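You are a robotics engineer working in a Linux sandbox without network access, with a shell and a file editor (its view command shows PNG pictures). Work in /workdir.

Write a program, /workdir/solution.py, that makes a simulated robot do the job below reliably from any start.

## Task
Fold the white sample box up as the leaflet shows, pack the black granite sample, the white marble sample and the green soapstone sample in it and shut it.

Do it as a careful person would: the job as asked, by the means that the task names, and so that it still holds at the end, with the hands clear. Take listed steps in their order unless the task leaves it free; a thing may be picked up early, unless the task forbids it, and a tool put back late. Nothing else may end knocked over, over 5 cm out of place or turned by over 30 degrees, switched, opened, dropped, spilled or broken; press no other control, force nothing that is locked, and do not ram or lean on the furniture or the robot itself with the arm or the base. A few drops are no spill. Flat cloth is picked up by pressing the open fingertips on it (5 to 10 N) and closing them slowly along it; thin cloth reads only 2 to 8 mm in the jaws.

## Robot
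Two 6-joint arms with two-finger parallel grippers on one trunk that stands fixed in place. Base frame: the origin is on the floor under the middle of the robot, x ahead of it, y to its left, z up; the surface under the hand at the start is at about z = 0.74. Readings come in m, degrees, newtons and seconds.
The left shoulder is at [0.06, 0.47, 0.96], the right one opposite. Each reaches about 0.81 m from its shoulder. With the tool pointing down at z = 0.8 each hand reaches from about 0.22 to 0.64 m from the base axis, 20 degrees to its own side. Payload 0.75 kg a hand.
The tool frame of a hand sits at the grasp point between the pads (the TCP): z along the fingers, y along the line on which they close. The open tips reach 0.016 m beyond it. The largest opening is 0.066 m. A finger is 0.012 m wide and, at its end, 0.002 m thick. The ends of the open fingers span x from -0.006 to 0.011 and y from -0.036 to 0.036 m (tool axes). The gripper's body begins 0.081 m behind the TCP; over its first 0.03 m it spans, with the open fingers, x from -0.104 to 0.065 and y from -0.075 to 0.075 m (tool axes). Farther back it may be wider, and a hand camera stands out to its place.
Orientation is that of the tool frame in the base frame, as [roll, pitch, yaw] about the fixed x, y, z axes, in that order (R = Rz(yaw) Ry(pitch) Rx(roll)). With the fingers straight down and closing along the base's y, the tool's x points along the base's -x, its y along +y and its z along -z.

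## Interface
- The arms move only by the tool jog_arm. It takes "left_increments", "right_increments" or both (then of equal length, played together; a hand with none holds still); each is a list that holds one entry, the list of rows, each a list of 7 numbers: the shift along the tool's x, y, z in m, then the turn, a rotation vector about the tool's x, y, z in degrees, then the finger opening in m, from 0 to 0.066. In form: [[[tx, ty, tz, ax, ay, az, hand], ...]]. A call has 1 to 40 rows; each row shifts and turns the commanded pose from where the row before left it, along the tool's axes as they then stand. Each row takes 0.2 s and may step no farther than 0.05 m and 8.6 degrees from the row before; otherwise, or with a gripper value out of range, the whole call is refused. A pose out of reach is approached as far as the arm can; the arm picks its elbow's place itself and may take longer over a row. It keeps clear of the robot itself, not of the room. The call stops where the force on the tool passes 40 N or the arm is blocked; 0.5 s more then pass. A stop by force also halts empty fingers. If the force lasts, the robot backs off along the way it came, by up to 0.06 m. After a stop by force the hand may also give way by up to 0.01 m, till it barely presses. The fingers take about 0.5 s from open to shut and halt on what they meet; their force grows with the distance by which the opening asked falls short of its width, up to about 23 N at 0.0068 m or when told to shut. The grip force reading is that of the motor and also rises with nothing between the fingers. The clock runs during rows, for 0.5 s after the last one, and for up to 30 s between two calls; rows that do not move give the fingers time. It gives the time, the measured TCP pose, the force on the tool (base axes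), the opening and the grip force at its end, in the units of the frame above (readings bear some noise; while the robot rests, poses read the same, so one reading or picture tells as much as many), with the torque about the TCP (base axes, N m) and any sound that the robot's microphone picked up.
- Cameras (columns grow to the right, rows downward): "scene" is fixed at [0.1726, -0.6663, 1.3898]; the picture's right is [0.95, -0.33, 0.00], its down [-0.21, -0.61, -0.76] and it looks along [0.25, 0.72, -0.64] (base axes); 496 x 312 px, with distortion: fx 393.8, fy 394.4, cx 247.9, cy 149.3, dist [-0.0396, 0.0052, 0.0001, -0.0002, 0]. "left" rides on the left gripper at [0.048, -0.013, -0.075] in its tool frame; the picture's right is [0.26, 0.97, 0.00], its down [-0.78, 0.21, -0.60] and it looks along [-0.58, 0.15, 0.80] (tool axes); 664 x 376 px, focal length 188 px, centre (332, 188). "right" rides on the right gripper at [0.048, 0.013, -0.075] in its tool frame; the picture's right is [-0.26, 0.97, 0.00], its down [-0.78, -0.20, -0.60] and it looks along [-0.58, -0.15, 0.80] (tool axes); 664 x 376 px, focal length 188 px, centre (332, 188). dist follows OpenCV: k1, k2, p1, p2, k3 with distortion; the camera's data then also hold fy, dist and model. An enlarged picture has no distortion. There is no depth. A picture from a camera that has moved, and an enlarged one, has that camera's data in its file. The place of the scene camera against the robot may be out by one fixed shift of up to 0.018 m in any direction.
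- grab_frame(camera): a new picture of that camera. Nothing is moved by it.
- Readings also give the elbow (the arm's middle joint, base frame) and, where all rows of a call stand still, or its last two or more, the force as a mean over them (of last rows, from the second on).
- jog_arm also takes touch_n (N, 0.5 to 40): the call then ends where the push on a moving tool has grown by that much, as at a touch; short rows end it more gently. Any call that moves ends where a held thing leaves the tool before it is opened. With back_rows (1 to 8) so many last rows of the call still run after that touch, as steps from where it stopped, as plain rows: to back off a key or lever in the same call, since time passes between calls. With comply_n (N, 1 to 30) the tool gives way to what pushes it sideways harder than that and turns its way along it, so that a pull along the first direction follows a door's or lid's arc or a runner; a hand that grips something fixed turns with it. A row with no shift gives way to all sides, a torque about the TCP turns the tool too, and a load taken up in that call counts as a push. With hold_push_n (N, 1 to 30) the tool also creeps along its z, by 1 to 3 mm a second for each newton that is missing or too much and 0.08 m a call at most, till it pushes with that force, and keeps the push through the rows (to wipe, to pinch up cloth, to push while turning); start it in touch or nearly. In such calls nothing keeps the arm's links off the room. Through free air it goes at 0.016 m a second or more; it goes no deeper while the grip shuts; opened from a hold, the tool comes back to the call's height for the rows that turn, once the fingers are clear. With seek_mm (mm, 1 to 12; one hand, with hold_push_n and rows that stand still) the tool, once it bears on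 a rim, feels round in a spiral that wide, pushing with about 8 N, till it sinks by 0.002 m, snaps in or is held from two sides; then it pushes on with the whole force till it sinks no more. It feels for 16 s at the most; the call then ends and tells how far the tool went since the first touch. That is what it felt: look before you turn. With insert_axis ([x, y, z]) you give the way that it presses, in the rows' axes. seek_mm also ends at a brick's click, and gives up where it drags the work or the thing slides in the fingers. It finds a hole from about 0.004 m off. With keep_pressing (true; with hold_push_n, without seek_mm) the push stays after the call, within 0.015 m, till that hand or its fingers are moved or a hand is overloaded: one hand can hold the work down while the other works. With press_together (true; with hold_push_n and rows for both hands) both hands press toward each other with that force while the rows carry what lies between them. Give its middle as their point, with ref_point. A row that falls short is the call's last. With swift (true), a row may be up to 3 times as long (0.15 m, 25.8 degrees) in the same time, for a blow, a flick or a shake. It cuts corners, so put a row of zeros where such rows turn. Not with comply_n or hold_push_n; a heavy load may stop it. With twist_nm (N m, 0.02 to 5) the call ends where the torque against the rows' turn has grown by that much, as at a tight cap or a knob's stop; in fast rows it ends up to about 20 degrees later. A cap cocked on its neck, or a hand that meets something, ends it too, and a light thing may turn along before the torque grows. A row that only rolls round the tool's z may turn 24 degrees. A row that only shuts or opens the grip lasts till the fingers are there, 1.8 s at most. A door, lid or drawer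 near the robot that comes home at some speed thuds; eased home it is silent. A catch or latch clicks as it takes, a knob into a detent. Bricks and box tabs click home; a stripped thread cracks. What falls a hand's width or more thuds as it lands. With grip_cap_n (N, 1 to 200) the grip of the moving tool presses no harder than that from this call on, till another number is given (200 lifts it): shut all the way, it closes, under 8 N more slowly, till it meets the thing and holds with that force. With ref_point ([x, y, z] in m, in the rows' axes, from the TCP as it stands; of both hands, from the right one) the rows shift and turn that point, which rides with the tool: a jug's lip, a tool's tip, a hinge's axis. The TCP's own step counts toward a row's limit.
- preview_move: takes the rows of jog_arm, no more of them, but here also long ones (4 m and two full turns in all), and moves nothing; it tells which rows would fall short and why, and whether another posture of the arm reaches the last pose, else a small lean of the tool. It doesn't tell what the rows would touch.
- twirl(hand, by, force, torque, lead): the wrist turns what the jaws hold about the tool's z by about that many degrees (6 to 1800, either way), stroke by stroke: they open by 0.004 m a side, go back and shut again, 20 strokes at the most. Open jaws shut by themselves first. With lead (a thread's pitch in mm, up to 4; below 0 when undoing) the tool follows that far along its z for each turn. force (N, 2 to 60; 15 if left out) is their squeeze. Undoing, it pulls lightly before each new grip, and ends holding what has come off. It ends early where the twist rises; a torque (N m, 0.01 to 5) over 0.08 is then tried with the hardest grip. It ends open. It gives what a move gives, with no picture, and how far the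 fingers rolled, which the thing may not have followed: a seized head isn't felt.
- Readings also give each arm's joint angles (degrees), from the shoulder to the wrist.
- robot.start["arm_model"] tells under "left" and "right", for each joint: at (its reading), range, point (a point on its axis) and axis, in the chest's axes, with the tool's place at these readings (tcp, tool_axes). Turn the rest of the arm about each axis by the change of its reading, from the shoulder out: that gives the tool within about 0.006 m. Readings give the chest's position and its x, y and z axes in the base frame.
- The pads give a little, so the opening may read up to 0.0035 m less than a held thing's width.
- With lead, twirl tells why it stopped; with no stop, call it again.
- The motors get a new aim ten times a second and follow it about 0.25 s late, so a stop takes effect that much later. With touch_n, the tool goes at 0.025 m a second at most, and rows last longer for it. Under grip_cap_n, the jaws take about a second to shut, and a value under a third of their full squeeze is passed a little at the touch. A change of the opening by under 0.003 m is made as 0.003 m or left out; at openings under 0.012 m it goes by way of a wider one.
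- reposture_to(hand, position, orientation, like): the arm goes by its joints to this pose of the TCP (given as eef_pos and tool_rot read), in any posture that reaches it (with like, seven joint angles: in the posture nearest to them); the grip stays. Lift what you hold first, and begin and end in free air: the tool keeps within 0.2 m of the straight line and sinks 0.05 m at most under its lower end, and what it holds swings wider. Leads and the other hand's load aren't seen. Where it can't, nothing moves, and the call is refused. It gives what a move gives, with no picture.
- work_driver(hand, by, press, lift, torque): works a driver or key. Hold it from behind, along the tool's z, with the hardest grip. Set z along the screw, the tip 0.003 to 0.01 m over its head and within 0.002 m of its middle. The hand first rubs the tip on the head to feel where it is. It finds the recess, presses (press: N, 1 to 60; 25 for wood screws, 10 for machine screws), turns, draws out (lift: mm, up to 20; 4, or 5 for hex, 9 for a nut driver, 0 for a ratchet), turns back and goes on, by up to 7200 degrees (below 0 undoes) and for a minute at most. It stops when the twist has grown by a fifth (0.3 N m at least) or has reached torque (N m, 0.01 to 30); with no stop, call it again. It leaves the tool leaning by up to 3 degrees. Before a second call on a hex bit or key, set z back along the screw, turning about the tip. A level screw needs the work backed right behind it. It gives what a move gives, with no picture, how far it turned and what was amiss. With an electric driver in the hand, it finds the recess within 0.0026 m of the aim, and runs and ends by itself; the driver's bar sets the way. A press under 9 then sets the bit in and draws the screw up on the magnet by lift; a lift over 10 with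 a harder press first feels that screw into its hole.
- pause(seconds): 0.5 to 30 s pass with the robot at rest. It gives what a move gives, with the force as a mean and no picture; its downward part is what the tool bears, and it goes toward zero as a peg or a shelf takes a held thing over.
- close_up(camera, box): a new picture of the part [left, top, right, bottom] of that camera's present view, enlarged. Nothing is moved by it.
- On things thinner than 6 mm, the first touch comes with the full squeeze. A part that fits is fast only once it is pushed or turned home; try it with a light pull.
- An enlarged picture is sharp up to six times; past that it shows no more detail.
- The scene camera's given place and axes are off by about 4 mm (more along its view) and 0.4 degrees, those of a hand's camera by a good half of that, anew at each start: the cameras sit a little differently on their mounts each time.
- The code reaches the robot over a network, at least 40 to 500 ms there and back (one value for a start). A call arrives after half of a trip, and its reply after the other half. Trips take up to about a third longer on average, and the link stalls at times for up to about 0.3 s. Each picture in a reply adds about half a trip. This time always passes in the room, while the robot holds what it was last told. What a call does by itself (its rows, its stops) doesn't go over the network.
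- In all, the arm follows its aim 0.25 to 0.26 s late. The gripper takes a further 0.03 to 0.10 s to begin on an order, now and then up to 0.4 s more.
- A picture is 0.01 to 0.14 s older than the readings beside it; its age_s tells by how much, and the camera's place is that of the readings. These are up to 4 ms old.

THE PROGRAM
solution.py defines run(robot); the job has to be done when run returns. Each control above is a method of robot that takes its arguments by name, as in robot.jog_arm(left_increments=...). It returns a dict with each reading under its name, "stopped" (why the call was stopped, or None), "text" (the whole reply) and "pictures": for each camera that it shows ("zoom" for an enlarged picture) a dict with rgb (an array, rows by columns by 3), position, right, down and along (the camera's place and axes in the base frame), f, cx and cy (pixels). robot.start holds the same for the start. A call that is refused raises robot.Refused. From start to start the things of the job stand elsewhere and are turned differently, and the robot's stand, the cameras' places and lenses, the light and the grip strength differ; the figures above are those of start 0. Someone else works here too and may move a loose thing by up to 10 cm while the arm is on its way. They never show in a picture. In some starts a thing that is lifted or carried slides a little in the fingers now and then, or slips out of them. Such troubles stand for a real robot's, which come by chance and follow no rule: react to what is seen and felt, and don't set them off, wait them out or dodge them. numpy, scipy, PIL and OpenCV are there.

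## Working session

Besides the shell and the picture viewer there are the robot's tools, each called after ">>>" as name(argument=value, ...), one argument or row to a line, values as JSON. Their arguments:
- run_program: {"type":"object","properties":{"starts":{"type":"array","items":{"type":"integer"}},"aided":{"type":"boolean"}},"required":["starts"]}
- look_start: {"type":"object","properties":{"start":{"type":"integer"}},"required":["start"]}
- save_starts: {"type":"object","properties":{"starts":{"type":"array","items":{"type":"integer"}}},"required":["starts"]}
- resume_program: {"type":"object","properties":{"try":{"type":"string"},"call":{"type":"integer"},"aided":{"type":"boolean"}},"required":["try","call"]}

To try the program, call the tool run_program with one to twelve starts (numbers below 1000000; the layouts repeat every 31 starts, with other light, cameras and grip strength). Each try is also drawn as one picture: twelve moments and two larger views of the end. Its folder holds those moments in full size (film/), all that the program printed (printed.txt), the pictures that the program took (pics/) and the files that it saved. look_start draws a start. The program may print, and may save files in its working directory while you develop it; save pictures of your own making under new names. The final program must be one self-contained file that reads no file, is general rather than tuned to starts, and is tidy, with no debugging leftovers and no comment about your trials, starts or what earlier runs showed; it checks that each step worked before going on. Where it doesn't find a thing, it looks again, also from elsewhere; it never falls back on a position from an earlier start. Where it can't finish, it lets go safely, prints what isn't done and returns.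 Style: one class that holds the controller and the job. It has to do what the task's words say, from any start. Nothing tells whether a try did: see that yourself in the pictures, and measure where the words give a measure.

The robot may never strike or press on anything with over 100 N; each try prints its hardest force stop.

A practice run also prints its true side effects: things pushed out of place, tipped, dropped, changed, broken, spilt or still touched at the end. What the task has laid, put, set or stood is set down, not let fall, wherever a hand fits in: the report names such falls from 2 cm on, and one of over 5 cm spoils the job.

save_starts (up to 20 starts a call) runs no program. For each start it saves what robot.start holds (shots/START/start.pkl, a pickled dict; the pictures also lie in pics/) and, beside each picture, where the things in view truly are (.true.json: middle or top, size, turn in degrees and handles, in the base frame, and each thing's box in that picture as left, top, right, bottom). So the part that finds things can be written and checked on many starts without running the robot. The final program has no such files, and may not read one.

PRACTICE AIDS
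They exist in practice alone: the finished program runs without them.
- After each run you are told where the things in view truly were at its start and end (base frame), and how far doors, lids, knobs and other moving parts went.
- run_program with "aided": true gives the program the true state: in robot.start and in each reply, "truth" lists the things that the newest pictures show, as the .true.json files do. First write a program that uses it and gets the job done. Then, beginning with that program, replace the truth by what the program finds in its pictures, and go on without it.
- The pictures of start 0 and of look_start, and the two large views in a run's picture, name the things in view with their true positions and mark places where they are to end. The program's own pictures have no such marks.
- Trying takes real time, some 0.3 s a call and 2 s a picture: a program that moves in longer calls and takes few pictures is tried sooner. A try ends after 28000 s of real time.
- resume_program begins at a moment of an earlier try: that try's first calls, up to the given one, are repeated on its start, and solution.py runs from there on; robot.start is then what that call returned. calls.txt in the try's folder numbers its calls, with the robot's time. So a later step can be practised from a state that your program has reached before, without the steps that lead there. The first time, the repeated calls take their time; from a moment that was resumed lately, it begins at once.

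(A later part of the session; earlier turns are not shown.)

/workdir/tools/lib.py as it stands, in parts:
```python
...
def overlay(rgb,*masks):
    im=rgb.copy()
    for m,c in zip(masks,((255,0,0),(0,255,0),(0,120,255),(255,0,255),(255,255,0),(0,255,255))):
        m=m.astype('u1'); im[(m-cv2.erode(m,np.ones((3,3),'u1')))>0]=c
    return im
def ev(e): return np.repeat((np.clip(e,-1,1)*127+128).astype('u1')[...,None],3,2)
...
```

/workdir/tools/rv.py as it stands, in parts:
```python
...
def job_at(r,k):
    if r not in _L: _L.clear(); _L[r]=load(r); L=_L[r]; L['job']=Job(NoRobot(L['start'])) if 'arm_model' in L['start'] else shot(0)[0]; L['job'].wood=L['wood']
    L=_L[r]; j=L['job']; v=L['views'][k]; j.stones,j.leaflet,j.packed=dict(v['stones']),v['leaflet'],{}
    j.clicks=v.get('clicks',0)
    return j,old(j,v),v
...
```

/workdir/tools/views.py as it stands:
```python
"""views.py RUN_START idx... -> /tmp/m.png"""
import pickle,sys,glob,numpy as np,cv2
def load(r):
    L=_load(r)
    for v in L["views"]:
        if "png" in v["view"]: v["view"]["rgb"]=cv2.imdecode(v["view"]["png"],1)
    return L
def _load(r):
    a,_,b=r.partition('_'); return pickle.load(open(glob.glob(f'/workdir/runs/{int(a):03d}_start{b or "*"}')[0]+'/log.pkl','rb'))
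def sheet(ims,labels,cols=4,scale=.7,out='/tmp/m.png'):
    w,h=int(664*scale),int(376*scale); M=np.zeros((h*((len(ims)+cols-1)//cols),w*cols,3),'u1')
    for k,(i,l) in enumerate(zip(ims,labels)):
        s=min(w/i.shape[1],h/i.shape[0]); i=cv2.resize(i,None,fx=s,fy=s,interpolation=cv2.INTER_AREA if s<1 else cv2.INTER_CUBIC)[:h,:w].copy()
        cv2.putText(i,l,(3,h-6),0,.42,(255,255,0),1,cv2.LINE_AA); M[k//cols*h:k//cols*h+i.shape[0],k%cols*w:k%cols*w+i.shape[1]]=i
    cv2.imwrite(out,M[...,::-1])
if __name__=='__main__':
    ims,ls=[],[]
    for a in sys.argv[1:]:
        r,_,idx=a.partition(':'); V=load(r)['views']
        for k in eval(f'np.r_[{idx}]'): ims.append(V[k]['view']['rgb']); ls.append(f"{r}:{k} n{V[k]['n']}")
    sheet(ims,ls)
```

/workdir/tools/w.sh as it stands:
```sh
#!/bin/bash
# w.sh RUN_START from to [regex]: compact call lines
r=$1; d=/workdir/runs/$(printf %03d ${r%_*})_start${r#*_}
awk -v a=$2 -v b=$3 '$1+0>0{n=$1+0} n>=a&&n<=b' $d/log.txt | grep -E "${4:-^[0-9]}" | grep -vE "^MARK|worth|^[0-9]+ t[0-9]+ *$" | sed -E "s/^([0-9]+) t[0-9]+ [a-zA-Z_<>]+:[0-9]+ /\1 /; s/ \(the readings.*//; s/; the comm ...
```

```bash
cd /workdir && W=330 bash tools/w.sh 56_12 222 231 | cut -c1-330; W=400 bash tools/w.sh 56_17 246 252 | cut -c1-400; W=200 bash tools/w.sh 56_17 356 364; cat tools/rv.py | head -40; ls runs/056_start17 runs/056_start17/film; tail -n 3 runs/056_start17/calls.txt | cut -c1-300
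```

```text
222 nudge L tip -19,-68,7 miss 1,-0,0 F 10,-4,25 g8.6 top=72.2 inner=108.1 
223 nudge L tip -19,-68,7 miss 1,-0,0 F 11,-3,9 g8.6 
224 squeeze L tip -21,-50,8 miss -1,-2,1 F 12,-6,2 g64.1 front=89.6 top=74.9 inner=103.8 box 402,47,158 
225 squeeze L tip -19,-50,90 miss 1,-2,-6 F -1,1,-5 g64.1 
226 let_go R tip 110,-2,10 miss -1,2,1 F -1,-10,-4 g1.8 top=76.0 inner=102.8 box 402,46,158 
227 set_gap R tip 110,-1,10 miss -0,2,1 F -1,-12,-4 g50.4 
228 let_go R tip 112,1,60 miss 1,4,-7 F -0,1,-5 g50.4 
229 travel R tip 113,12,128 miss 180,-369,-86 F 1,-8,-4 g50.4 !! right hand out of reach, approached as far as the arm can: row 4 (row 4: the arm would meet the other arm; short by 0.01 m and 0.0 degrees)
230 travel R tip 113,12,128 miss 2,13,43 F 0,-7,-3 g50.4 !! right hand out of reach, approached as far as the arm can: row 1 (row 1: the arm would meet the other arm; short by 0.026 m and 2.0 degrees)
231 set_gap L tip -20,-49,93 miss 0,0,0 F -4,2,-3 g64.1 
246 poke R tip -99,40,22 miss -6,2,2 F 7,9,5 g0.0 beL=161.8 
247 poke R tip -105,35,17 miss 0,1,-3 F 14,11,6 g0.0 sideL=89.0 beL=172.0 
248 poke R tip -100,31,17 miss -8,-3,-53 F -6,-8,-6 g0.0 beL=165.2 !! right hand out of reach, approached as far as the arm can: row 2 (row 2: the arm would meet the other arm; short by 0.006 m and 0.0 degrees)
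249 free_hands L tip 34,-2,6 miss -2,-0,3 F -2,1,-0 g0.0 beL=155.4 box 422,52,175 !! 3 (left hand): the force on the tool passed its limit at 51 N
250 set_gap R tip -99,31,17 miss -0,0,-0 F -0,1,-1 g0.0 beL=142.4 box 430,55,176 
251 free_hands R tip -99,31,17 miss 0,0,-83 F -1,0,-0 g0.0 !! right hand out of reach, approached as far as the arm can: row 1 (row 1: the arm would meet the other arm; short by 0.019 m and 1.0 degrees)
252 set_gap L tip 34,-2,6 miss -0,-0,-0 F -1,-0,-1 g0.0 
356 go 
357 go 
358 let_go L tip -24,0,54 miss 2,-2,-9 F -0,-0,-5 g0.0 box 437,58,180 
359 travel L tip -25,-512,59 miss -64,88,-8 F 7,1,0 g65.9 !! 20 (left hand): the force on the tool passed its limit at 40 N
360 travel L tip -88,-399,72 miss -2,-1,1 F 9,0,1 g65.9 
361 set_gap L tip -89,-399,72 miss -2,-1,1 F 7,-0,1 g65.9 
362 free_hands L tip -91,-401,96 miss -2,-2,-4 F -1,-1,-6 g65.9 
363 set_gap R tip -42,224,146 miss -0,0,0 F -1,-1,0 g65.8 
364 free_hands R tip -40,229,152 miss 2,5,-4 F -0,0,-6 g65.8 
"""rv.py RUN_START:idx,... [cols=N] [scale=S] [q]: replays the fit of logged views and draws it"""
import sys; sys.path.insert(0,'/workdir/tools')
from lib import *
_L={}
def job_at(r,k):
    if r not in _L: _L.clear(); _L[r]=load(r); L=_L[r]; L['job']=Job(NoRobot(L['start'])) if 'arm_model' in L['start'] else shot(0)[0]; L['job'].wood=L['wood']
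    L=_L[r]; j=L['job']; v=L['views'][k]; j.stones,j.leaflet,j.packed=dict(v['stones']),v['leaflet'],{}
    j.clicks=v.get('clicks',0)
    return j,old(j,v),v
def errs(j,v,least=2.5):
    t=v['box']; e=np.r_[(j.state[BOX_AT:BOX_AT+2]-t[0][:2])/MM,(j.state[BOX_AT+2]/DEG-t[1]+180)%360-180] if t else None
    return e,{n:round(j.fold(n)-a) for n,a in v['truth'].items() if abs(j.fold(n)-a)>least}
def replay(r,k):
    j,view,v=job_at(r,k); out={}
    obs=Job.observe
    def spy(view,*a): out['sf']=obs(j,view,*a); out['state']=j.state.copy(); return out['sf']
    j.observe=spy
    if 'fit' in v:
        st,cov,oc,a=v['fit']; j.state,j.cov=st.copy(),cov.astype(float); ok=j.fit_box(view,oc,*a)
    else: ok=j.confirm(view)
    out['ok']=ok
    del j.observe
    j.state=out.get('state',j.state)
    return j,view,v,ok,out.get('sf')
def picture(j,view,v,sf):
    im=cv2.resize(v['view']['rgb'],None,fx=2,fy=2,interpolation=cv2.INTER_CUBIC); px=j.box_points(view,visible_only=False)[0]
    for p,s,f in zip(px,*sf):
        if s: cv2.circle(im,tuple(np.round((p*2+.5)*8).astype(int)),14,(0,200,0) if f else (255,0,0),-1,cv2.LINE_AA,3)
    return im
if __name__=='__main__':
    o=dict(a.split('=') for a in sys.argv[1:] if '=' in a); ims,ls=[],[]
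    for a in sys.argv[1:]:
        if ':' not in a: continue
        r,_,idx=a.partition(':')
        for k in eval(f'np.r_[{idx}]'):
            j,view,v,ok,sf=replay(r,k); print(r,k,'fit' if 'fit' in v else 'confirm',ok,(sf[0]&sf[1]).sum(),sf[0].sum(),*errs(j,v))
            ims.append(picture(j,view,v,sf)); ls.append(f'{r}:{k}')
    sheet(ims,ls,int(o.get('cols',2)),float(o.get('scale',1.2)))
runs/056_start17:
calls.txt
film
film.png
log.pkl
log.txt
pics
printed.txt
solution.py

runs/056_start17/film:
00_0s.png
01_63s.png
02_89s.png
03_136s.png
04_195s.png
05_245s.png
06_370s.png
07_461s.png
08_643s.png
09_895s.png
10_1004s.png
11_1094s.png
409 1088.1 s jog_arm
410 1093.7 s pause
411 1093.8 s grab_frame
```

View /workdir/runs/056_start17/film.png

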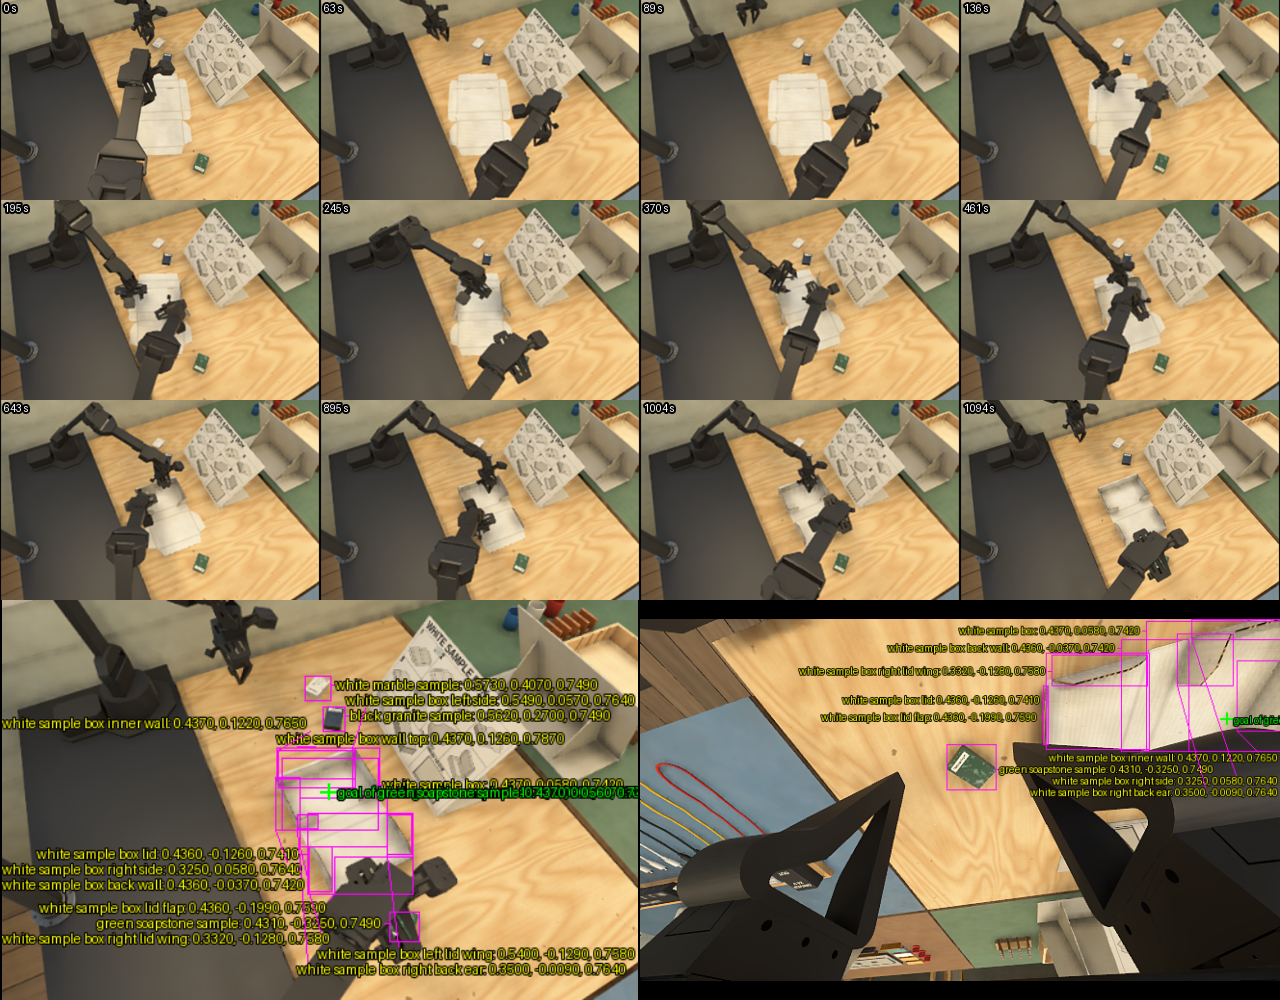

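```bash
cd /workdir && W=200 bash tools/w.sh 56_17 0 16 | cut -c1-200; grep -n "stone err" runs/056_start17/log.txt | head; cat src/25_find.py src/35_look.py
```

```text
1 travel R tip 292,-80,273 miss 0,0,-2 F -4,-6,-2 g65.9 box 405,47,157 
2 travel L tip 312,301,276 miss -1,1,1 F 8,-3,2 g65.9 
3 find_everything right 
4 find_everything left 
5 travel R tip -73,376,215 miss 2,0,1 F -4,-7,1 g65.9 
6 travel L tip 74,-29,146 miss 0,-1,-4 F 9,-4,0 g65.9 
7 look_over left 
8 travel L tip 74,73,203 miss -0,-1,-6 F -9,6,-0 g65.9 
9 look_over left 
10 travel L tip 192,-226,218 miss 0,3,4 F -7,1,1 g65.9 
11 travel R tip -117,75,94 miss -0,-0,-3 F 6,17,0 g65.9 
12 look_over right 
13 travel R tip 108,-21,209 miss 0,-3,-0 F 5,-17,0 g65.9 
14 look_over right 
15 travel L tip 175,-260,159 miss -1,1,2 F -7,0,-1 g65.9 
16 look_over left 
10:     stone err [ 7. -5.  0.] -1
42:     stone err [ 3. -5.  0.] -1
65:     stone err [-146.  384.    0.] -55
70:     stone err [-3.5 -1.   0. ] 0

    # ---------------------------------------------------------------- finding things by their silhouettes

    def robot_solids(self):
        """The robot as convex solids, each given by its corners."""
        solids = [cuboid((-0.2, -0.6, TABLE), (BODY_FRONT, 0.6, BODY_TOP - 0.03))]
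        for hand in HANDS:
            pose, points, _ = self.true_chain(hand)
            parts = self.finger_solids(self.opening(hand))
            parts += [cuboid(*block) * MM for block in HAND_BLOCKS[:1] + HAND_BLOCKS[2:]]
            solids += [carry(pose, part) for part in parts]
            ball = cuboid([-0.035] * 3, [0.035] * 3)
            solids += [np.vstack([points[k] + ball, points[k + 1] + ball]) for k in (1, 2)]
        return solids

    def finger_solids(self, gap):
        corners = self.hand_corners(gap)[-8 * len(FINGER):]
        return [corners[corners[:, 1] * s > -1e-9] for s in (1, -1)]

    def finger_mask(self, view):
        """The pixels of a hand's camera that its own open fingers hide."""
        mask = self.cover(view, self.finger_solids(OPEN), camera=self.mount(view["hand"]))
        mask[-50:] = True
        return mask

    def stone_solids(self, without=None):
        return [carry(pose, cuboid(-STONE / 2, STONE / 2)) for name, pose in self.stones.items() if name != without]

    @staticmethod
    def leaflet_solid(pose):
        return carry(pose, cuboid((-LEAFLET[0] / 2, 0, -2 * MM), (LEAFLET[0] / 2, LEAFLET[1], 0)))

    def cover(self, view, solids, rim=0, camera=None):
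        """The pixels that convex solids cover, with a rim of so many pixels."""
        camera = self.camera(view)[0] if camera is None else camera
        mask = np.zeros(view["grey"].shape, "u1")
        for corners in solids:
            depth = (corners - camera[:3, 3]) @ camera[:3, 2] - 10 * MM
            front, behind = corners[depth > 0], corners[depth <= 0]
            if len(front):
                share = depth[depth > 0, None] / (depth[depth > 0, None] - depth[depth <= 0])
                cuts = front[:, None] + share[..., None] * (behind - front[:, None])
                pixels = self.project(view, camera, np.vstack([front, cuts.reshape(-1, 3)]))[0]
                cv2.fillConvexPoly(mask, cv2.convexHull(np.round(pixels * 8).astype("i4")), 1, shift=3)
        return (cv2.dilate(mask, np.ones((2 * rim + 1,) * 2, "u1")) if rim else mask) > 0

    def draw_box(self, view, camera, place=None, folds=None):
        """The box as the camera would see it: 1 on its white faces, 0 on its cut edges and all round it."""
        shift = np.eye(4) if place is None else flat_frame(*place) @ np.linalg.inv(self.box())
        poses = self.panel_poses(folds)
        owner, flat, starts, cut = self.corners
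        poses = (shift @ np.array([poses[name] for name in NAMES]))[owner]
        lower = np.einsum("nij,nj->ni", poses[:, :3, :3], flat[:, 0]) + poses[:, :3, 3]
        outward = np.einsum("nij,nj->ni", poses[:, :3, :3], flat[:, 1])
        sight = camera[:3, 3] - lower
        near = (np.sum(sight * poses[:, :3, 2], 1) > CARD / 2)[:, None]
        faces = lower + np.array([near, ~near]) * poses[:, :3, 2] * CARD
        pixels = np.round(self.project(view, camera, faces)[0] * 8).astype("i4")
        striped = cut & (np.sum(sight * outward, 1) > 0)
        following = np.arange(1, len(owner) + 1)
        following[starts[1:] - 1] = starts[:-1]
        stripes = np.stack([pixels[0], pixels[0, following], pixels[1, following], pixels[1]], 1)
        mask = np.zeros(view["grey"].shape, "u1")
        for k in np.argsort(np.maximum.reduceat(faces[..., 2].max(0), starts[:-1])):
            own = slice(starts[k], starts[k + 1])
            for stripe in stripes[own][striped[own]]:
                cv2.fillConvexPoly(mask, stripe, 0, shift=3)
            cv2.fillPoly(mask, [pixels[0, own]], 1, shift=3)
        return mask

    @staticmethod
    def model_corners():
        """The corners of all panels: panel number, place and outward normal, each panel's first, and which start a cut."""
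        owner, flat, cut = [], [], []
        for number, (_, _, _, outline, uncut) in enumerate(PANELS.values()):
            corners = np.c_[outline, np.zeros(len(outline))] * MM
            following = np.roll(corners, -1, 0)
            sense = np.sign(np.cross(corners, following)[:, 2].sum())
            flat += zip(corners, sense * np.cross(unit(following - corners), EZ))
            owner += [number] * len(corners)
            cut += [k not in uncut for k in range(len(corners))]
        return np.array(owner), np.array(flat), np.searchsorted(owner, np.arange(len(PANELS) + 1)), np.array(cut)

    @staticmethod
    def support(evidence, mask):
        """The sum of the evidence under a mask."""
        x, y, width, height = cv2.boundingRect(mask.view("u1"))
        part = np.s_[y:y + height, x:x + width]
        return float(np.einsum("ij,ij->", evidence[part], mask[part].astype("f4")))

    def card_evidence(self, view):
        """How much each pixel speaks for the box's card; nothing where other things are known to be."""
        others = self.stone_solids() + ([] if self.leaflet is None else [self.leaflet_solid(self.leaflet)])
        camera = self.camera(view)[0]
        unknown = view["robot"] | self.cover(view, others, 2)
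        rows, columns = np.indices(unknown.shape)
        rays = np.dstack([(np.dstack([columns, rows]) - view["centre"]) / view["focal"], np.ones(unknown.shape)])
        fall = np.maximum(-rays @ camera[2, :3], 0.5)
        area = ((camera[2, 3] - TABLE - 0.02) / view["focal"] / MM) ** 2 / fall ** 2
        return (view["card"] * ~unknown * area).astype("f4"), camera

    def search_box(self, view, outcomes=({},), places=None):
        """The place of the box and the angles of its loose folds that explain a picture best.

        outcomes give the loose folds with the angles that they may be expected at; places are where the box may be.
        """
        evidence, camera = self.card_evidence(view)
        known = self.state[BOX_AT:BOX_AT + 3]
        spread = np.maximum(np.sqrt(np.diag(self.cov)[BOX_AT:BOX_AT + 3]), (4 * MM, 4 * MM, 1.5 * DEG))

        def score(place, folds):
            change = np.r_[(place - known) / spread, [(folds[name] - expected[name]) / 10 for name in folds]]
            return self.support(evidence, self.draw_box(view, camera, place, folds)) - 25 * np.log1p(change ** 2).sum()

        def settle_place(start, size=0.004, halvings=2):
            return climb(lambda place: score(place, folds), start, size * np.array([1, 1, 5]), halvings)

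        found = []
        for expected in outcomes:
            place, folds = known, dict(expected)
            if places is not None:
                likely = sorted(places, key=lambda start: -score(start, folds))[:8]
                place = max((settle_place(start, 0.024, 3) for start in likely), key=lambda fit: fit[1])[0]
            for step, reach in ((3, 240), (3, 30), (1.5, 6)):
                place = settle_place(place)[0]
                for name in expected:
                    low, high = FOLD_RANGE[KIND[name]]
                    angles = np.arange(max(low, folds[name] - reach), min(high, folds[name] + reach), step)
                    folds[name] = max([folds[name], *angles], key=lambda angle: score(place, {**folds, name: angle}))
            found.append((*settle_place(place), folds))
        place, _, folds = max(found, key=lambda fit: fit[1])
        return place, folds

    def search_leaflet(self, views):
        """The pose of the leaflet, a sheet that leans back from its foot: paper inside its lower edges, wood outside."""
        slope, half = frame(turn(EX * LEAFLET_SLOPE)), LEAFLET[0] / 2
        probes = []
        for inset, sign in itertools.product((0.005, 0.015, 0.03), (1, -1)):
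            foot = np.linspace((-half, sign * inset, 0), (half, sign * inset, 0), 20)
            flank = np.linspace((half - sign * inset, 0.01, 0), (half - sign * inset, 0.12, 0), 6)
            points = np.vstack([carry(slope, foot) if sign > 0 else foot, carry(slope, np.r_[flank, flank * (-1, 1, 1)])])
            probes += [(*point, sign) for point in points]
        probes, looks = np.array(probes), []
        for view in views:
            camera = self.camera(view)[0]
            known = view["robot"] | (cv2.dilate(self.draw_box(view, camera), np.ones((5, 5), "u1")) > 0)
            looks.append((view, camera, (cv2.medianBlur(view["card"], 5) * ~known).astype("f4")))

        def score(spots, yaw):
            points = carry(flat_frame(0, 0, yaw), probes[:, :3]) + np.c_[spots, np.zeros(len(spots))][:, None]
            return sum(sample(evidence, self.project(view, camera, points)[0], cv2.BORDER_CONSTANT) @ probes[:, 3]
                       for view, camera, evidence in looks)

        spots, yaws = np.mgrid[0.48:0.85:0.01, -0.25:0.45:0.01].reshape(2, -1).T, np.arange(-120, -59, 3) * DEG
        k, j = np.unravel_index(np.argmax([score(spots, yaw) for yaw in yaws]), (len(yaws), len(spots)))
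        place = climb(lambda p: score(p[None, :2], p[2])[0], np.r_[spots[j], yaws[k]], (0.004, 0.004, DEG), 1)[0]
        return flat_frame(*place) @ slope

    def search_stone(self, view, name, near=None, within=1.0):
        """The pose of a stone in a picture, or None. near and within limit the search to a patch of the table."""
        camera = self.camera(view)[0]
        over_card = cv2.dilate(self.draw_box(view, camera), np.ones((7, 7), "u1")) > 0
        free = ~(view["robot"] | self.cover(view, self.stone_solids(name) + [self.leaflet_solid(self.leaflet)], 1))
        colour = (np.where(over_card, view["veined" if name == "white" else name], view[name]) * free).astype("f4")
        shape = np.where(over_card, colour, view["cool"] * free).astype("f4")
        grid = np.mgrid[0.16:0.84:0.004, -0.64:0.66:0.004].transpose(1, 2, 0)
        grid = np.dstack([grid, np.full(grid.shape[:2], TABLE + 0.012)])
        pixels, depth = self.project(view, camera, grid)
        plan = sample(colour, pixels, cv2.BORDER_CONSTANT) * (depth > 0)
        blob = uniform_filter(plan, 11) - uniform_filter(plan, 31).clip(-0.3)
        allowed = (grid[..., 0] > BODY_FRONT + 0.03) & (self.leaflet_distance(grid) > 0.02)
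        if near is not None:
            allowed &= np.linalg.norm(grid[..., :2] - near[:2], axis=-1) < within
        spot = grid.reshape(-1, 3)[np.argmax(np.where(allowed, blob, -9))]
        height = TABLE + STONE[2] / 2 + CARD * self.on_card(spot)

        def solid(place, grown=0.0):
            return carry(flat_frame(*place, height), cuboid(-STONE / 2 - grown * (EX + EY), STONE / 2 + grown * (EX + EY)))

        def score(place):
            return self.support(shape, self.cover(view, [solid(place)], camera=camera))

        fits = [climb(score, (*spot[:2], yaw * DEG), (0.008, 0.008, 16 * DEG), 4) for yaw in (0, 60, 120)]
        place = max(fits, key=lambda fit: fit[1])[0]
        inside = self.cover(view, [solid(place)], camera=camera)
        around = self.cover(view, [solid(place, 0.015)], camera=camera) & ~inside
        area = cv2.contourArea(cv2.convexHull(self.project(view, camera, solid(place))[0].astype("f4"))) + 1
        filled, shown = self.support(colour, inside) / area, np.count_nonzero(inside & free) / area
        ringed = self.support(colour, around) / (np.count_nonzero(around) + 1)
        log("   stone", name, place / (MM, MM, DEG), "filled %.2f shown %.2f ring %.2f" % (filled, shown, ringed))
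        faint = name == "white" and self.on_card(spot)
        return flat_frame(*place, height) if filled > 0.15 and shown > 0.6 and ringed < (-0.1 if faint else -0.3) else None

    def on_card(self, point):
        """Whether a point of the room lies over a panel of the blank that is flat on the table."""
        return any(pose[2, 2] > 0.9 and self.outside_by(name, carry(np.linalg.inv(pose), point)[:2]) < 0
                   for name, pose in self.panel_poses().items())

    # ---------------------------------------------------------------- looking

    def viewpoint(self, hand, targets, faces, obstacles, unlike):
        """A pose in which a hand's camera sees most of some points, past its own fingers and the other arm.

        faces tell for each point from where it is best seen, and by their length how much it counts.
        """
        weights, steps = np.linalg.norm(faces, axis=1) / np.linalg.norm(faces, axis=1).sum(), np.arange(-0.12, 0.121, 0.06)
        floor = max(TABLE, obstacles[:, 2].max(initial=0) - 0.06)
        eyes = np.array(list(itertools.product(steps, steps, (0.19, 0.24, 0.3)))) + np.r_[(weights @ targets)[:2], floor]
        sights, blockers = targets - eyes[:, None], self.others(hand) - eyes[:, None]
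        distance, along = np.linalg.norm(sights, axis=-1), unit(sights) @ blockers.transpose(0, 2, 1)
        blocked = (along > 0) & (along < distance[..., None]) & (np.sum(blockers ** 2, -1)[:, None] - along ** 2 < 0.02 ** 2)
        facing = np.interp(-np.sum(unit(sights) * unit(faces), -1), (-0.5, -0.1, 0.1, 0.45), (0.8, 0.2, 0.2, 1))
        worth = weights * ~blocked.any(2) * np.minimum(1, np.sqrt(0.22 / distance)) * facing
        axes, mount, blind = self.attitudes(45, 15), self.mount(hand), self.blind[hand]
        poses = self.poses_at(eyes[:, None], axes, mount[:3, 3])
        q, slack = self.readings_for(hand, poses)
        at_eye, at_axes = np.nonzero(slack > 6 * DEG)
        local = sights[at_eye].astype("f4") @ (axes @ mount[:3, :3]).astype("f4")[at_axes]
        pixels = local[..., :2] / np.maximum(local[..., 2:], 5 * MM) * 0.53 * blind.shape[0] + np.array(blind.shape[::-1]) / 2
        clear = sample((~blind).view("u1"), pixels, cv2.BORDER_CONSTANT)
        poses, q = poses[at_eye, at_axes], q[at_eye, at_axes]
        merit = np.sum(worth[at_eye] * clear, 1) - 0.02 * np.abs(q - self.goal[hand]).sum(1) - 0.1 * (1 + poses[:, 2, 2])
        for pose in unlike:
            merit -= 0.3 * (np.linalg.norm(poses[:, :3, 3] - pose[:3, 3], axis=1) < 0.1)
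            merit -= 0.3 * (poses[:, :3, 0] @ pose[:3, 0] > 0.6)
        for part in np.array_split(np.argsort(-merit), 1 + len(merit) // 400):
            free = self.room(hand, poses[part], OPEN, (), np.vstack([obstacles, self.others(hand)])) > 8 * MM
            if free.any():
                return poses[part[free.argmax()]]
        raise Trouble(f"the {hand} hand has no room to look from")

    def look_over(self, hand, targets, faces, obstacles, seen_from):
        """Takes a picture of some points from a place other than those in seen_from, and adds the place to these."""
        other = OTHER[hand]
        busy = self.holding is not None and self.holding[0] == other or self.holds_stone(other)
        if not busy and np.linalg.norm(self.tool(other)[:2, 3] - targets[:, :2].mean(0)) < 0.2:
            self.park(other)
        seen_from.append(self.viewpoint(hand, targets, faces, obstacles, seen_from))
        self.travel(hand, seen_from[-1], OPEN)
        return self.take(hand)

    def confirm(self, view, guess=None, widest=28, least=0):
        """Corrects the estimate by a picture, provided that the picture shows the box as it is thought to be.

        Returns None if it does not, and otherwise the panels that are not quite where they were looked for.
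        """
        state, cov = self.state.copy(), self.cov.copy()
        shows, fitting = self.observe(view, guess, widest)
        if np.count_nonzero(shows & fitting) < max(least, 0.6 * np.count_nonzero(shows) - 6):
            self.state, self.cov = state, cov
            return None
        self.take_contents_along()
        shown, fitted = (np.bincount(self.edges[0][which], minlength=len(NAMES)) for which in (shows, shows & fitting))
        return [name for k, name in enumerate(NAMES) if name in self.loose() and fitted[k] < 0.5 * shown[k] - 4]

    def locked(self):
        """The panels that the tabs hold fast, with their angles."""
        return LOCKED if self.clicks >= 2 else {}

    def loose(self):
        """The panels that have been bent and are not locked, with their angles."""
        return {name: self.fold(name) for name in NAMES if abs(self.fold(name)) > 4 and name not in self.locked()}

    def fit_box(self, view, outcomes, places=None, strict=True):
        """Searches a picture for the box and refines what is found. Tells whether the result fits the picture."""
        state, cov = self.state.copy(), self.cov.copy()
        for last in (False, True):
            place, folds = self.search_box(view, outcomes, places)
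            log("   found", place / (MM, MM, DEG), {n: round(a) for n, a in folds.items()})
            for name, angle in folds.items():
                self.expect(name, angle, 3)
            shift = place - self.state[BOX_AT:BOX_AT + 3]
            if places is not None:
                self.doubt_box(np.linalg.norm(shift[:2]), shift[2])
            guess = self.state.copy()
            guess[BOX_AT:BOX_AT + 3] = place
            amiss = self.confirm(view, guess, 12, least=50)
            log("   amiss", amiss)
            if amiss == [] or amiss and last and not strict:
                return True
            self.state, self.cov = state.copy(), cov.copy()
            loose = {name: self.fold(name) for name in amiss or self.loose() if name not in ("top", "inner")}
            outcomes = [{**loose, **folds} for folds in outcomes]
        return False

    def survey(self, hand, *outcomes, moved=False, seen_from=None):
        """Looks at the box from above and brings its place and its folds up to date.

        outcomes give the folds that a stroke has changed, with the angles that it may have left them at.
        """
        outcomes = [{name: folds[name] for name in folds if name not in self.locked()} for folds in outcomes] or [{}]
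        seen_from = [] if seen_from is None else seen_from
        for name in self.loose():
            self.cov[(FOLD_AT + NAMES.index(name),) * 2] += (1.5 * DEG) ** 2
        for name, angle in {**outcomes[0], **self.locked()}.items():
            self.expect(name, angle, 10 if name in outcomes[0] else 0.3)
        self.doubt_box(3 * MM, 1 * DEG)
        for attempt in range(6):
            poses = self.panel_poses()
            parts = [carry(poses[name], np.c_[PANELS[name][3], np.zeros(len(PANELS[name][3]))] * MM) for name in NAMES]
            faces = [poses[name][:3, 2] * (1 + 12 * (name in outcomes[0]) / (len(outcomes[0]) or 1)) / len(part)
                     for name, part in zip(NAMES, parts) for _ in part]
            obstacles = np.vstack([self.card_points(folds) for folds in outcomes])
            view = self.look_over(hand, np.vstack(parts), np.array(faces), obstacles, seen_from)
            around = np.array(list(itertools.product(range(-2, 3), repeat=3))) * (0.05, 0.05, 15 * DEG)
            if not moved and self.fit_box(view, outcomes, strict=attempt == 0):
                return
            if self.fit_box(view, outcomes, self.state[BOX_AT:BOX_AT + 3] + around, strict=attempt == 0):
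                return
            if attempt:
                self.let_go()
            if attempt % 2 and not self.holds_stone(OTHER[hand]):
                hand = OTHER[hand]
        raise Trouble("the box cannot be made out")

    @contextlib.contextmanager
    def stroke_by(self, hand, *outcomes):
        """Frames a stroke: whether it runs to its end or is stopped, a look then tells which outcome it had."""
        outcomes, before = list(outcomes), {name: self.fold(name) for name in outcomes[0]}
        try:
            yield outcomes
        except Upset:
            log("UPSET in stroke")
            self.free_hands()
            outcomes.append(before)
        self.survey(hand, *outcomes)

    def spot_stone(self, view, name, within=None):
        """Brings a stone's pose up to date from a picture. Tells whether the picture shows it."""
        last = self.stones.get(name)
        pose = self.search_stone(view, name) if within is None else self.search_stone(view, name, last[:3, 3], within)
        if pose is not None:
            self.stones[name] = pose if last is None or pose[:3, 0] @ last[:3, 0] > 0 else pose @ frame(turn(EZ * np.pi))
        return pose is not None

    def find_stone(self, name):
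        """Looks for a stone, first about where it was last seen and then all over the table."""
        last, seen_from = self.stones.pop(name, None), []
        spots = [(0.42, 0.35), (0.42, -0.3), (0.42, 0.05), (0.55, 0.42), (0.32, 0.45), (0.52, -0.4), (0.32, -0.4)]
        spots = sorted(spots, key=lambda spot: spot[1] > -0.1) if name == "green" else spots
        self.let_go()
        for x, y in ([] if last is None else [last[:2, 3]] * 2) + spots:
            patch = np.array(list(itertools.product(*[np.linspace(-0.1, 0.1, 5)] * 2, [0.0]))) + (x, y, TABLE)
            view = self.look_over("left" if y > 0.05 else "right", patch, 0 * patch + EZ, self.card_points(), seen_from)
            self.confirm(view)
            if self.spot_stone(view, name):
                return
        raise Trouble(f"the {STONES[name]} is nowhere to be seen")

    def find_everything(self):
        """Finds the blank, the leaflet and the stones, and learns where the hands and their cameras truly are."""
        for hand in HANDS:
            self.adjust(self.prepare(hand, self.robot.start["pictures"][hand]), self.finger_points, self.measure_fingers, (14, 8, 4, 3))
        places = np.array(list(itertools.product(np.arange(0.28, 0.55, 0.06), np.arange(-0.14, 0.3, 0.06), np.arange(0, 360, 20) * DEG)))
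        for lookouts in (dict(right=(0.3, -0.08), left=(0.32, 0.3)), dict(right=(0.36, -0.25), left=(0.34, 0.12)),
                         dict(left=(0.36, 0.4), right=(0.38, 0.05))):
            for hand, (x, y) in lookouts.items():
                self.travel(hand, frame(turn(EY * 12 * DEG) @ DOWN, (x, y, 1.03)), OPEN)
            views = [self.take(hand) for hand in sorted(HANDS, key=lambda h: abs(lookouts[h][1] - 0.05))]
            for k, (spread, value) in enumerate(zip((0.3, 0.3, 5), (0.4, 0.05, np.pi))):
                self.doubt(BOX_AT + k, spread, value)
            for k, value in enumerate(self.search_box(views[0], places=places)[0]):
                self.doubt(BOX_AT + k, (0.05, 0.05, 0.2)[k], value)
            if self.confirm(views[0], widest=40, least=100) is not None:
                self.confirm(views[1], widest=40)
                break
        else:
            raise Trouble("the blank is nowhere to be seen")

        def find_others():
            self.leaflet = self.search_leaflet(views)
            for name in STONES:
                any(self.spot_stone(view, name) for view in sorted(views, key=lambda v: (v["hand"] == "left") == (name == "green")))

        find_others()
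        for hand in HANDS:
            seen_from = []
            for _ in range(2):
                self.survey(hand, seen_from=seen_from)
        find_others()
        for name in STONES:
            if name not in self.stones:
                self.find_stone(name)
        self.first_x = self.state[BOX_AT]
```

```bash
cd /workdir && grep -n "  stone " runs/056_start17/log.txt | head -20; cat tools/lib.py | head -60; sed -n 1,75p src/20_see.py
```

```text
7:   stone black [ 91. 709.   2.] filled 0.87 shown 1.00 ring 0.21
8:   stone black [ 276.  -716.5  -46. ] filled -0.30 shown 1.04 ring -0.27
9:   stone white [580. 402.  32.] filled 1.02 shown 1.09 ring -0.93
10:     stone err [ 7. -5.  0.] -1
11:   stone green [ 276.  -716.5  -46. ] filled -1.04 shown 1.04 ring -0.84
12:   stone green [404. 472.  32.] filled 0.00 shown 0.00 ring -0.46
39:   stone black [ 86.  710.5   4. ] filled 0.86 shown 0.99 ring 0.22
40:   stone black [ 268.  -708.5  -56. ] filled -0.26 shown 1.03 ring -0.30
41:   stone white [576. 402.  32.] filled 1.00 shown 1.08 ring -0.93
42:     stone err [ 3. -5.  0.] -1
43:   stone green [ 272.5 -715.   -43. ] filled -1.03 shown 1.03 ring -0.84
44:   stone green [404. 476.  32.] filled 0.00 shown 0.00 ring -0.38
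48:   stone black [372. 696.  37.] filled -0.96 shown 0.98 ring -0.11
52:   stone black [ 174. -684.  -16.] filled 0.98 shown 1.00 ring 0.57
56:   stone black [ 360. -320.   16.] filled 0.93 shown 0.97 ring 0.71
60:   stone black [504. 668.  28.] filled -0.64 shown 1.03 ring -0.50
64:   stone black [416. 654.   0.] filled 0.24 shown 0.79 ring -0.31
65:     stone err [-146.  384.    0.] -55
69:   stone green [ 427.5 -326.    40. ] filled 0.28 shown 1.04 ring -1.00
70:     stone err [-3.5 -1.   0. ] 0
"""offline harness: the Job class without a robot"""
import glob,pickle,json,sys,time,numpy as np
sys.path.insert(0,'/workdir/tools')
from views import load,sheet
src="".join(open(f).read() for f in sorted(glob.glob('/workdir/src/*.py')))
open('/tmp/jobsrc.py','w').write(src+"\nVERBOSE=[0]\ndef log(*a):\n    if VERBOSE[0]: print(*a)\n")
sys.path.insert(0,'/tmp')
from jobsrc import *
np.set_printoptions(precision=1, suppress=True, linewidth=200)
class NoRobot:
    def __init__(s,start): s.start=start
def shot(i):
    S=pickle.load(open(f'/workdir/shots/{i}/start.pkl','rb'));T={}
    for c in ['scene','left','right']:
        for t in json.load(open(f'/workdir/shots/{i}/pics/000_{c}.true.json'))['things']: T[t['name']]=t
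    return Job(NoRobot(S)),S,T
def overlay(rgb,*masks):
    im=rgb.copy()
    for m,c in zip(masks,((255,0,0),(0,255,0),(0,120,255),(255,0,255),(255,255,0),(0,255,255))):
        m=m.astype('u1'); im[(m-cv2.erode(m,np.ones((3,3),'u1')))>0]=c
    return im
def ev(e): return np.repeat((np.clip(e,-1,1)*127+128).astype('u1')[...,None],3,2)
def old(j,v):
    """puts a job in the state of a logged view; returns the prepared view"""
    st,cov=v['state'],v['cov']
    if len(st)!=STATE_SIZE: k=np.r_[0:30,36:len(st)]; st,cov=st[k],cov[np.ix_(k,k)]
    j.state,j.cov,j.joints=st.copy(),cov.copy(),dict(v['joints']); j.reply={h+'_finger_gap':g for h,g in v['gaps'].items()}
    h=v['view'].get('camera') or v['view']['hand']; j.seen_at=dict(j.joints)
    return j.prepare(h,v['view'])
    # ---------------------------------------------------------------- the model of the box

    @staticmethod
    def model_edges(spacing=4 * MM):
        """Points on the blank's cut edges: panel number, place, outward direction, and whether wood lies beyond."""
        found = []

        def add(name, a, b, outward, wide):
            count = max(1, int(np.linalg.norm(b - a) / spacing))
            for share in (np.arange(count) + 0.5) / count:
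                found.append((NAMES.index(name), *(a + share * (b - a)), 0, *outward, 0, wide))

        for name, (_, _, _, outline, uncut) in PANELS.items():
            corners = np.array(outline) * MM
            following = np.roll(corners, -1, 0)
            sense = np.sign(np.sum(corners[:, 0] * following[:, 1] - corners[:, 1] * following[:, 0]))
            for k, (a, b) in enumerate(zip(corners, following)):
                if k not in uncut:
                    along = unit(b - a)
                    slit = name in ("front", "back") or ("ear" in name and k == 4)
                    add(name, a, b, sense * np.array([along[1], -along[0]]), not slit)
        found = np.array(found)
        return found[:, 0].astype(int), found[:, 1:4], found[:, 4:7], found[:, 7] > 0

    def box(self):
        """The frame of the box: the middle of its base, on the table."""
        x, y, yaw = self.state[BOX_AT:BOX_AT + 3]
        return frame(turn(EZ * yaw), (x, y, TABLE))

    def fold(self, name):
        return self.state[FOLD_AT + NAMES.index(name)] / DEG

    def panel_poses(self, folds=None):
        """For each panel, the pose that takes the flat blank's coordinates to the room. folds overrides angles."""
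        poses = {}
        for name, (parent, pivot, axis, _, _) in PANELS.items():
            if parent is None:
                poses[name] = self.box()
            else:
                angle = (folds or {}).get(name, self.fold(name))
                axes, pivot = turn(np.r_[axis, 0] * angle * DEG), np.r_[np.array(pivot) * MM, CARD / 2]
                poses[name] = poses[parent] @ frame(axes, pivot - axes @ pivot)
        return poses

    def doubt(self, index, spread, value=None):
        """Forgets what is known of one estimated quantity."""
        self.cov[index], self.cov[:, index] = 0, 0
        self.cov[index, index] = spread ** 2
        if value is not None:
            self.state[index] = value

    def doubt_box(self, shift, yaw):
        for k, spread in enumerate((shift, shift, yaw)):
            self.cov[BOX_AT + k, BOX_AT + k] += spread ** 2

    def expect(self, name, angle, spread):
        self.doubt(FOLD_AT + NAMES.index(name), spread * DEG, angle * DEG)

    # ---------------------------------------------------------------- the cameras

    def take(self, hand):
        """A new picture from a hand's camera."""
        return self.prepare(hand, self.robot.grab_frame(camera=hand)["pictures"][hand])

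    @staticmethod
    def tints(picture):
        """For each pixel: its colour as a share of the picture's bright level, how warm it is and how green."""
        rgb = cv2.GaussianBlur(picture["rgb"].astype("f4"), (0, 0), 0.7) + 3
        red, green, blue = np.log(rgb).transpose(2, 0, 1)
        return rgb / np.percentile(rgb.max(2), 90), red - blue, green - (red + blue) / 2

    def wood_tint(self, picture):
        """How warm and how green the table top looks to one camera."""
        rgb, warmth, greenness = self.tints(picture)
        lit = rgb.max(2) > 0.6
```

```bash
cd /workdir && sed -n 75,125p src/20_see.py; cat > /tmp/a.py <<'E'
import sys; sys.path.insert(0,'/workdir/tools')
from rv import *
ims=[];ls=[]
for k in (1,0,6):
    j,view,v=job_at('56_17',k)
    ims+= [overlay(v['view']['rgb'],view['robot']), ev(view['black'])]; ls+=[f'{k}','black']
sheet(ims,ls,2,0.8)
E
python3 /tmp/a.py
```

```text
        lit = rgb.max(2) > 0.6
        level = np.percentile(warmth[lit], 85)
        return level, np.median(greenness[lit & (np.abs(warmth - level) < 0.04)])

    def prepare(self, hand, picture):
        """A picture with the channels that the searches use. Those that tell a material run from -1 to 1."""
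        rgb, warmth, greenness = self.tints(picture)
        value, blue, grey = rgb.max(2), rgb[..., 2], rgb.mean(2)
        cool = np.clip((self.wood[hand][0] - 0.2 - warmth) / 0.08, -1, 1)
        green = np.minimum(cool, (greenness - self.wood[hand][1] - 0.03) / 0.03).clip(-1, 1)
        groove = 1 - blue / cv2.morphologyEx(blue, cv2.MORPH_CLOSE, np.ones((9, 9), "u1"))
        lit = np.clip((cv2.morphologyEx(value, cv2.MORPH_CLOSE, np.ones((7, 7), "u1")) - 0.28) / 0.1, 0, 1)
        pale = np.minimum.reduce([cool, -green, (value - 0.6) / 0.08]).clip(-1, 1)
        veins = cv2.blur(np.abs(grey / cv2.medianBlur(grey, 5) - 1).clip(0, 0.05), (5, 5))
        view = dict(hand=hand, joints=self.joints[hand].copy(), gap=self.opening(hand),
                    focal=picture["f"], centre=np.array([picture["cx"], picture["cy"]]) - 0.5,
                    blue=blue, grey=grey, warmth=warmth, cool=cool, dark=cv2.dilate(1 - lit, np.ones((7, 7), "u1")) > 0.9,
                    card=np.minimum.reduce([cool, np.where(value < 0.7, -green, 1), (0.22 - groove) / 0.06]).clip(-1, 1) * lit,
                    black=np.minimum.reduce([cool, -green, (0.6 - value) / 0.08]).clip(-1, 1), green=green,
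                    white=pale, veined=np.minimum(cool, 2 * veins / np.median(veins[value > 0.6]) - 4.5).clip(-0.5, 1))
        robot = self.cover(view, self.robot_solids(), 6) & (value < 0.62) & (cool > -1)
        view["robot"] = cv2.dilate(robot.view("u1"), np.ones((5, 5), "u1")) > 0
        return view

    def mount(self, hand):
        own = self.state[ARM_AT[hand]:]
        shift, axes = MOUNT[hand]
        return frame(turn(np.array(axes) * DEG) @ turn(own[9:12]), np.array(shift) * MM + own[6:9])

    def camera(self, view):
        """The camera's pose, and its twist (velocity at the origin, rate of turn) for each estimated quantity."""
        twists = np.zeros((STATE_SIZE, 6))

        def spin(index, axes, point):
            twists[index:index + len(axes)] = np.c_[np.cross(point, axes), axes]

        hand, shake = view["hand"], self.state[SHAKE_AT:SHAKE_AT + 6]
        at = ARM_AT[hand]
        tool, points, axes = self.true_chain(hand, view["joints"])
        tool = frame(turn(shake[3:]) @ tool[:3, :3], tool[:3, 3] + shake[:3])
        pose = tool @ self.mount(hand)
        spin(at, axes, points)
        twists[at + 6:at + 9, :3] = tool[:3, :3].T
        spin(at + 9, pose[:3, :3].T, pose[:3, 3])
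        twists[at + 12:at + 15, :3] = twists[SHAKE_AT:SHAKE_AT + 3, :3] = np.eye(3)
        spin(SHAKE_AT + 3, np.eye(3), tool[:3, 3])
        return pose, twists

    @staticmethod
    def project(view, pose, points):
        """Pixels and depths of points."""
```

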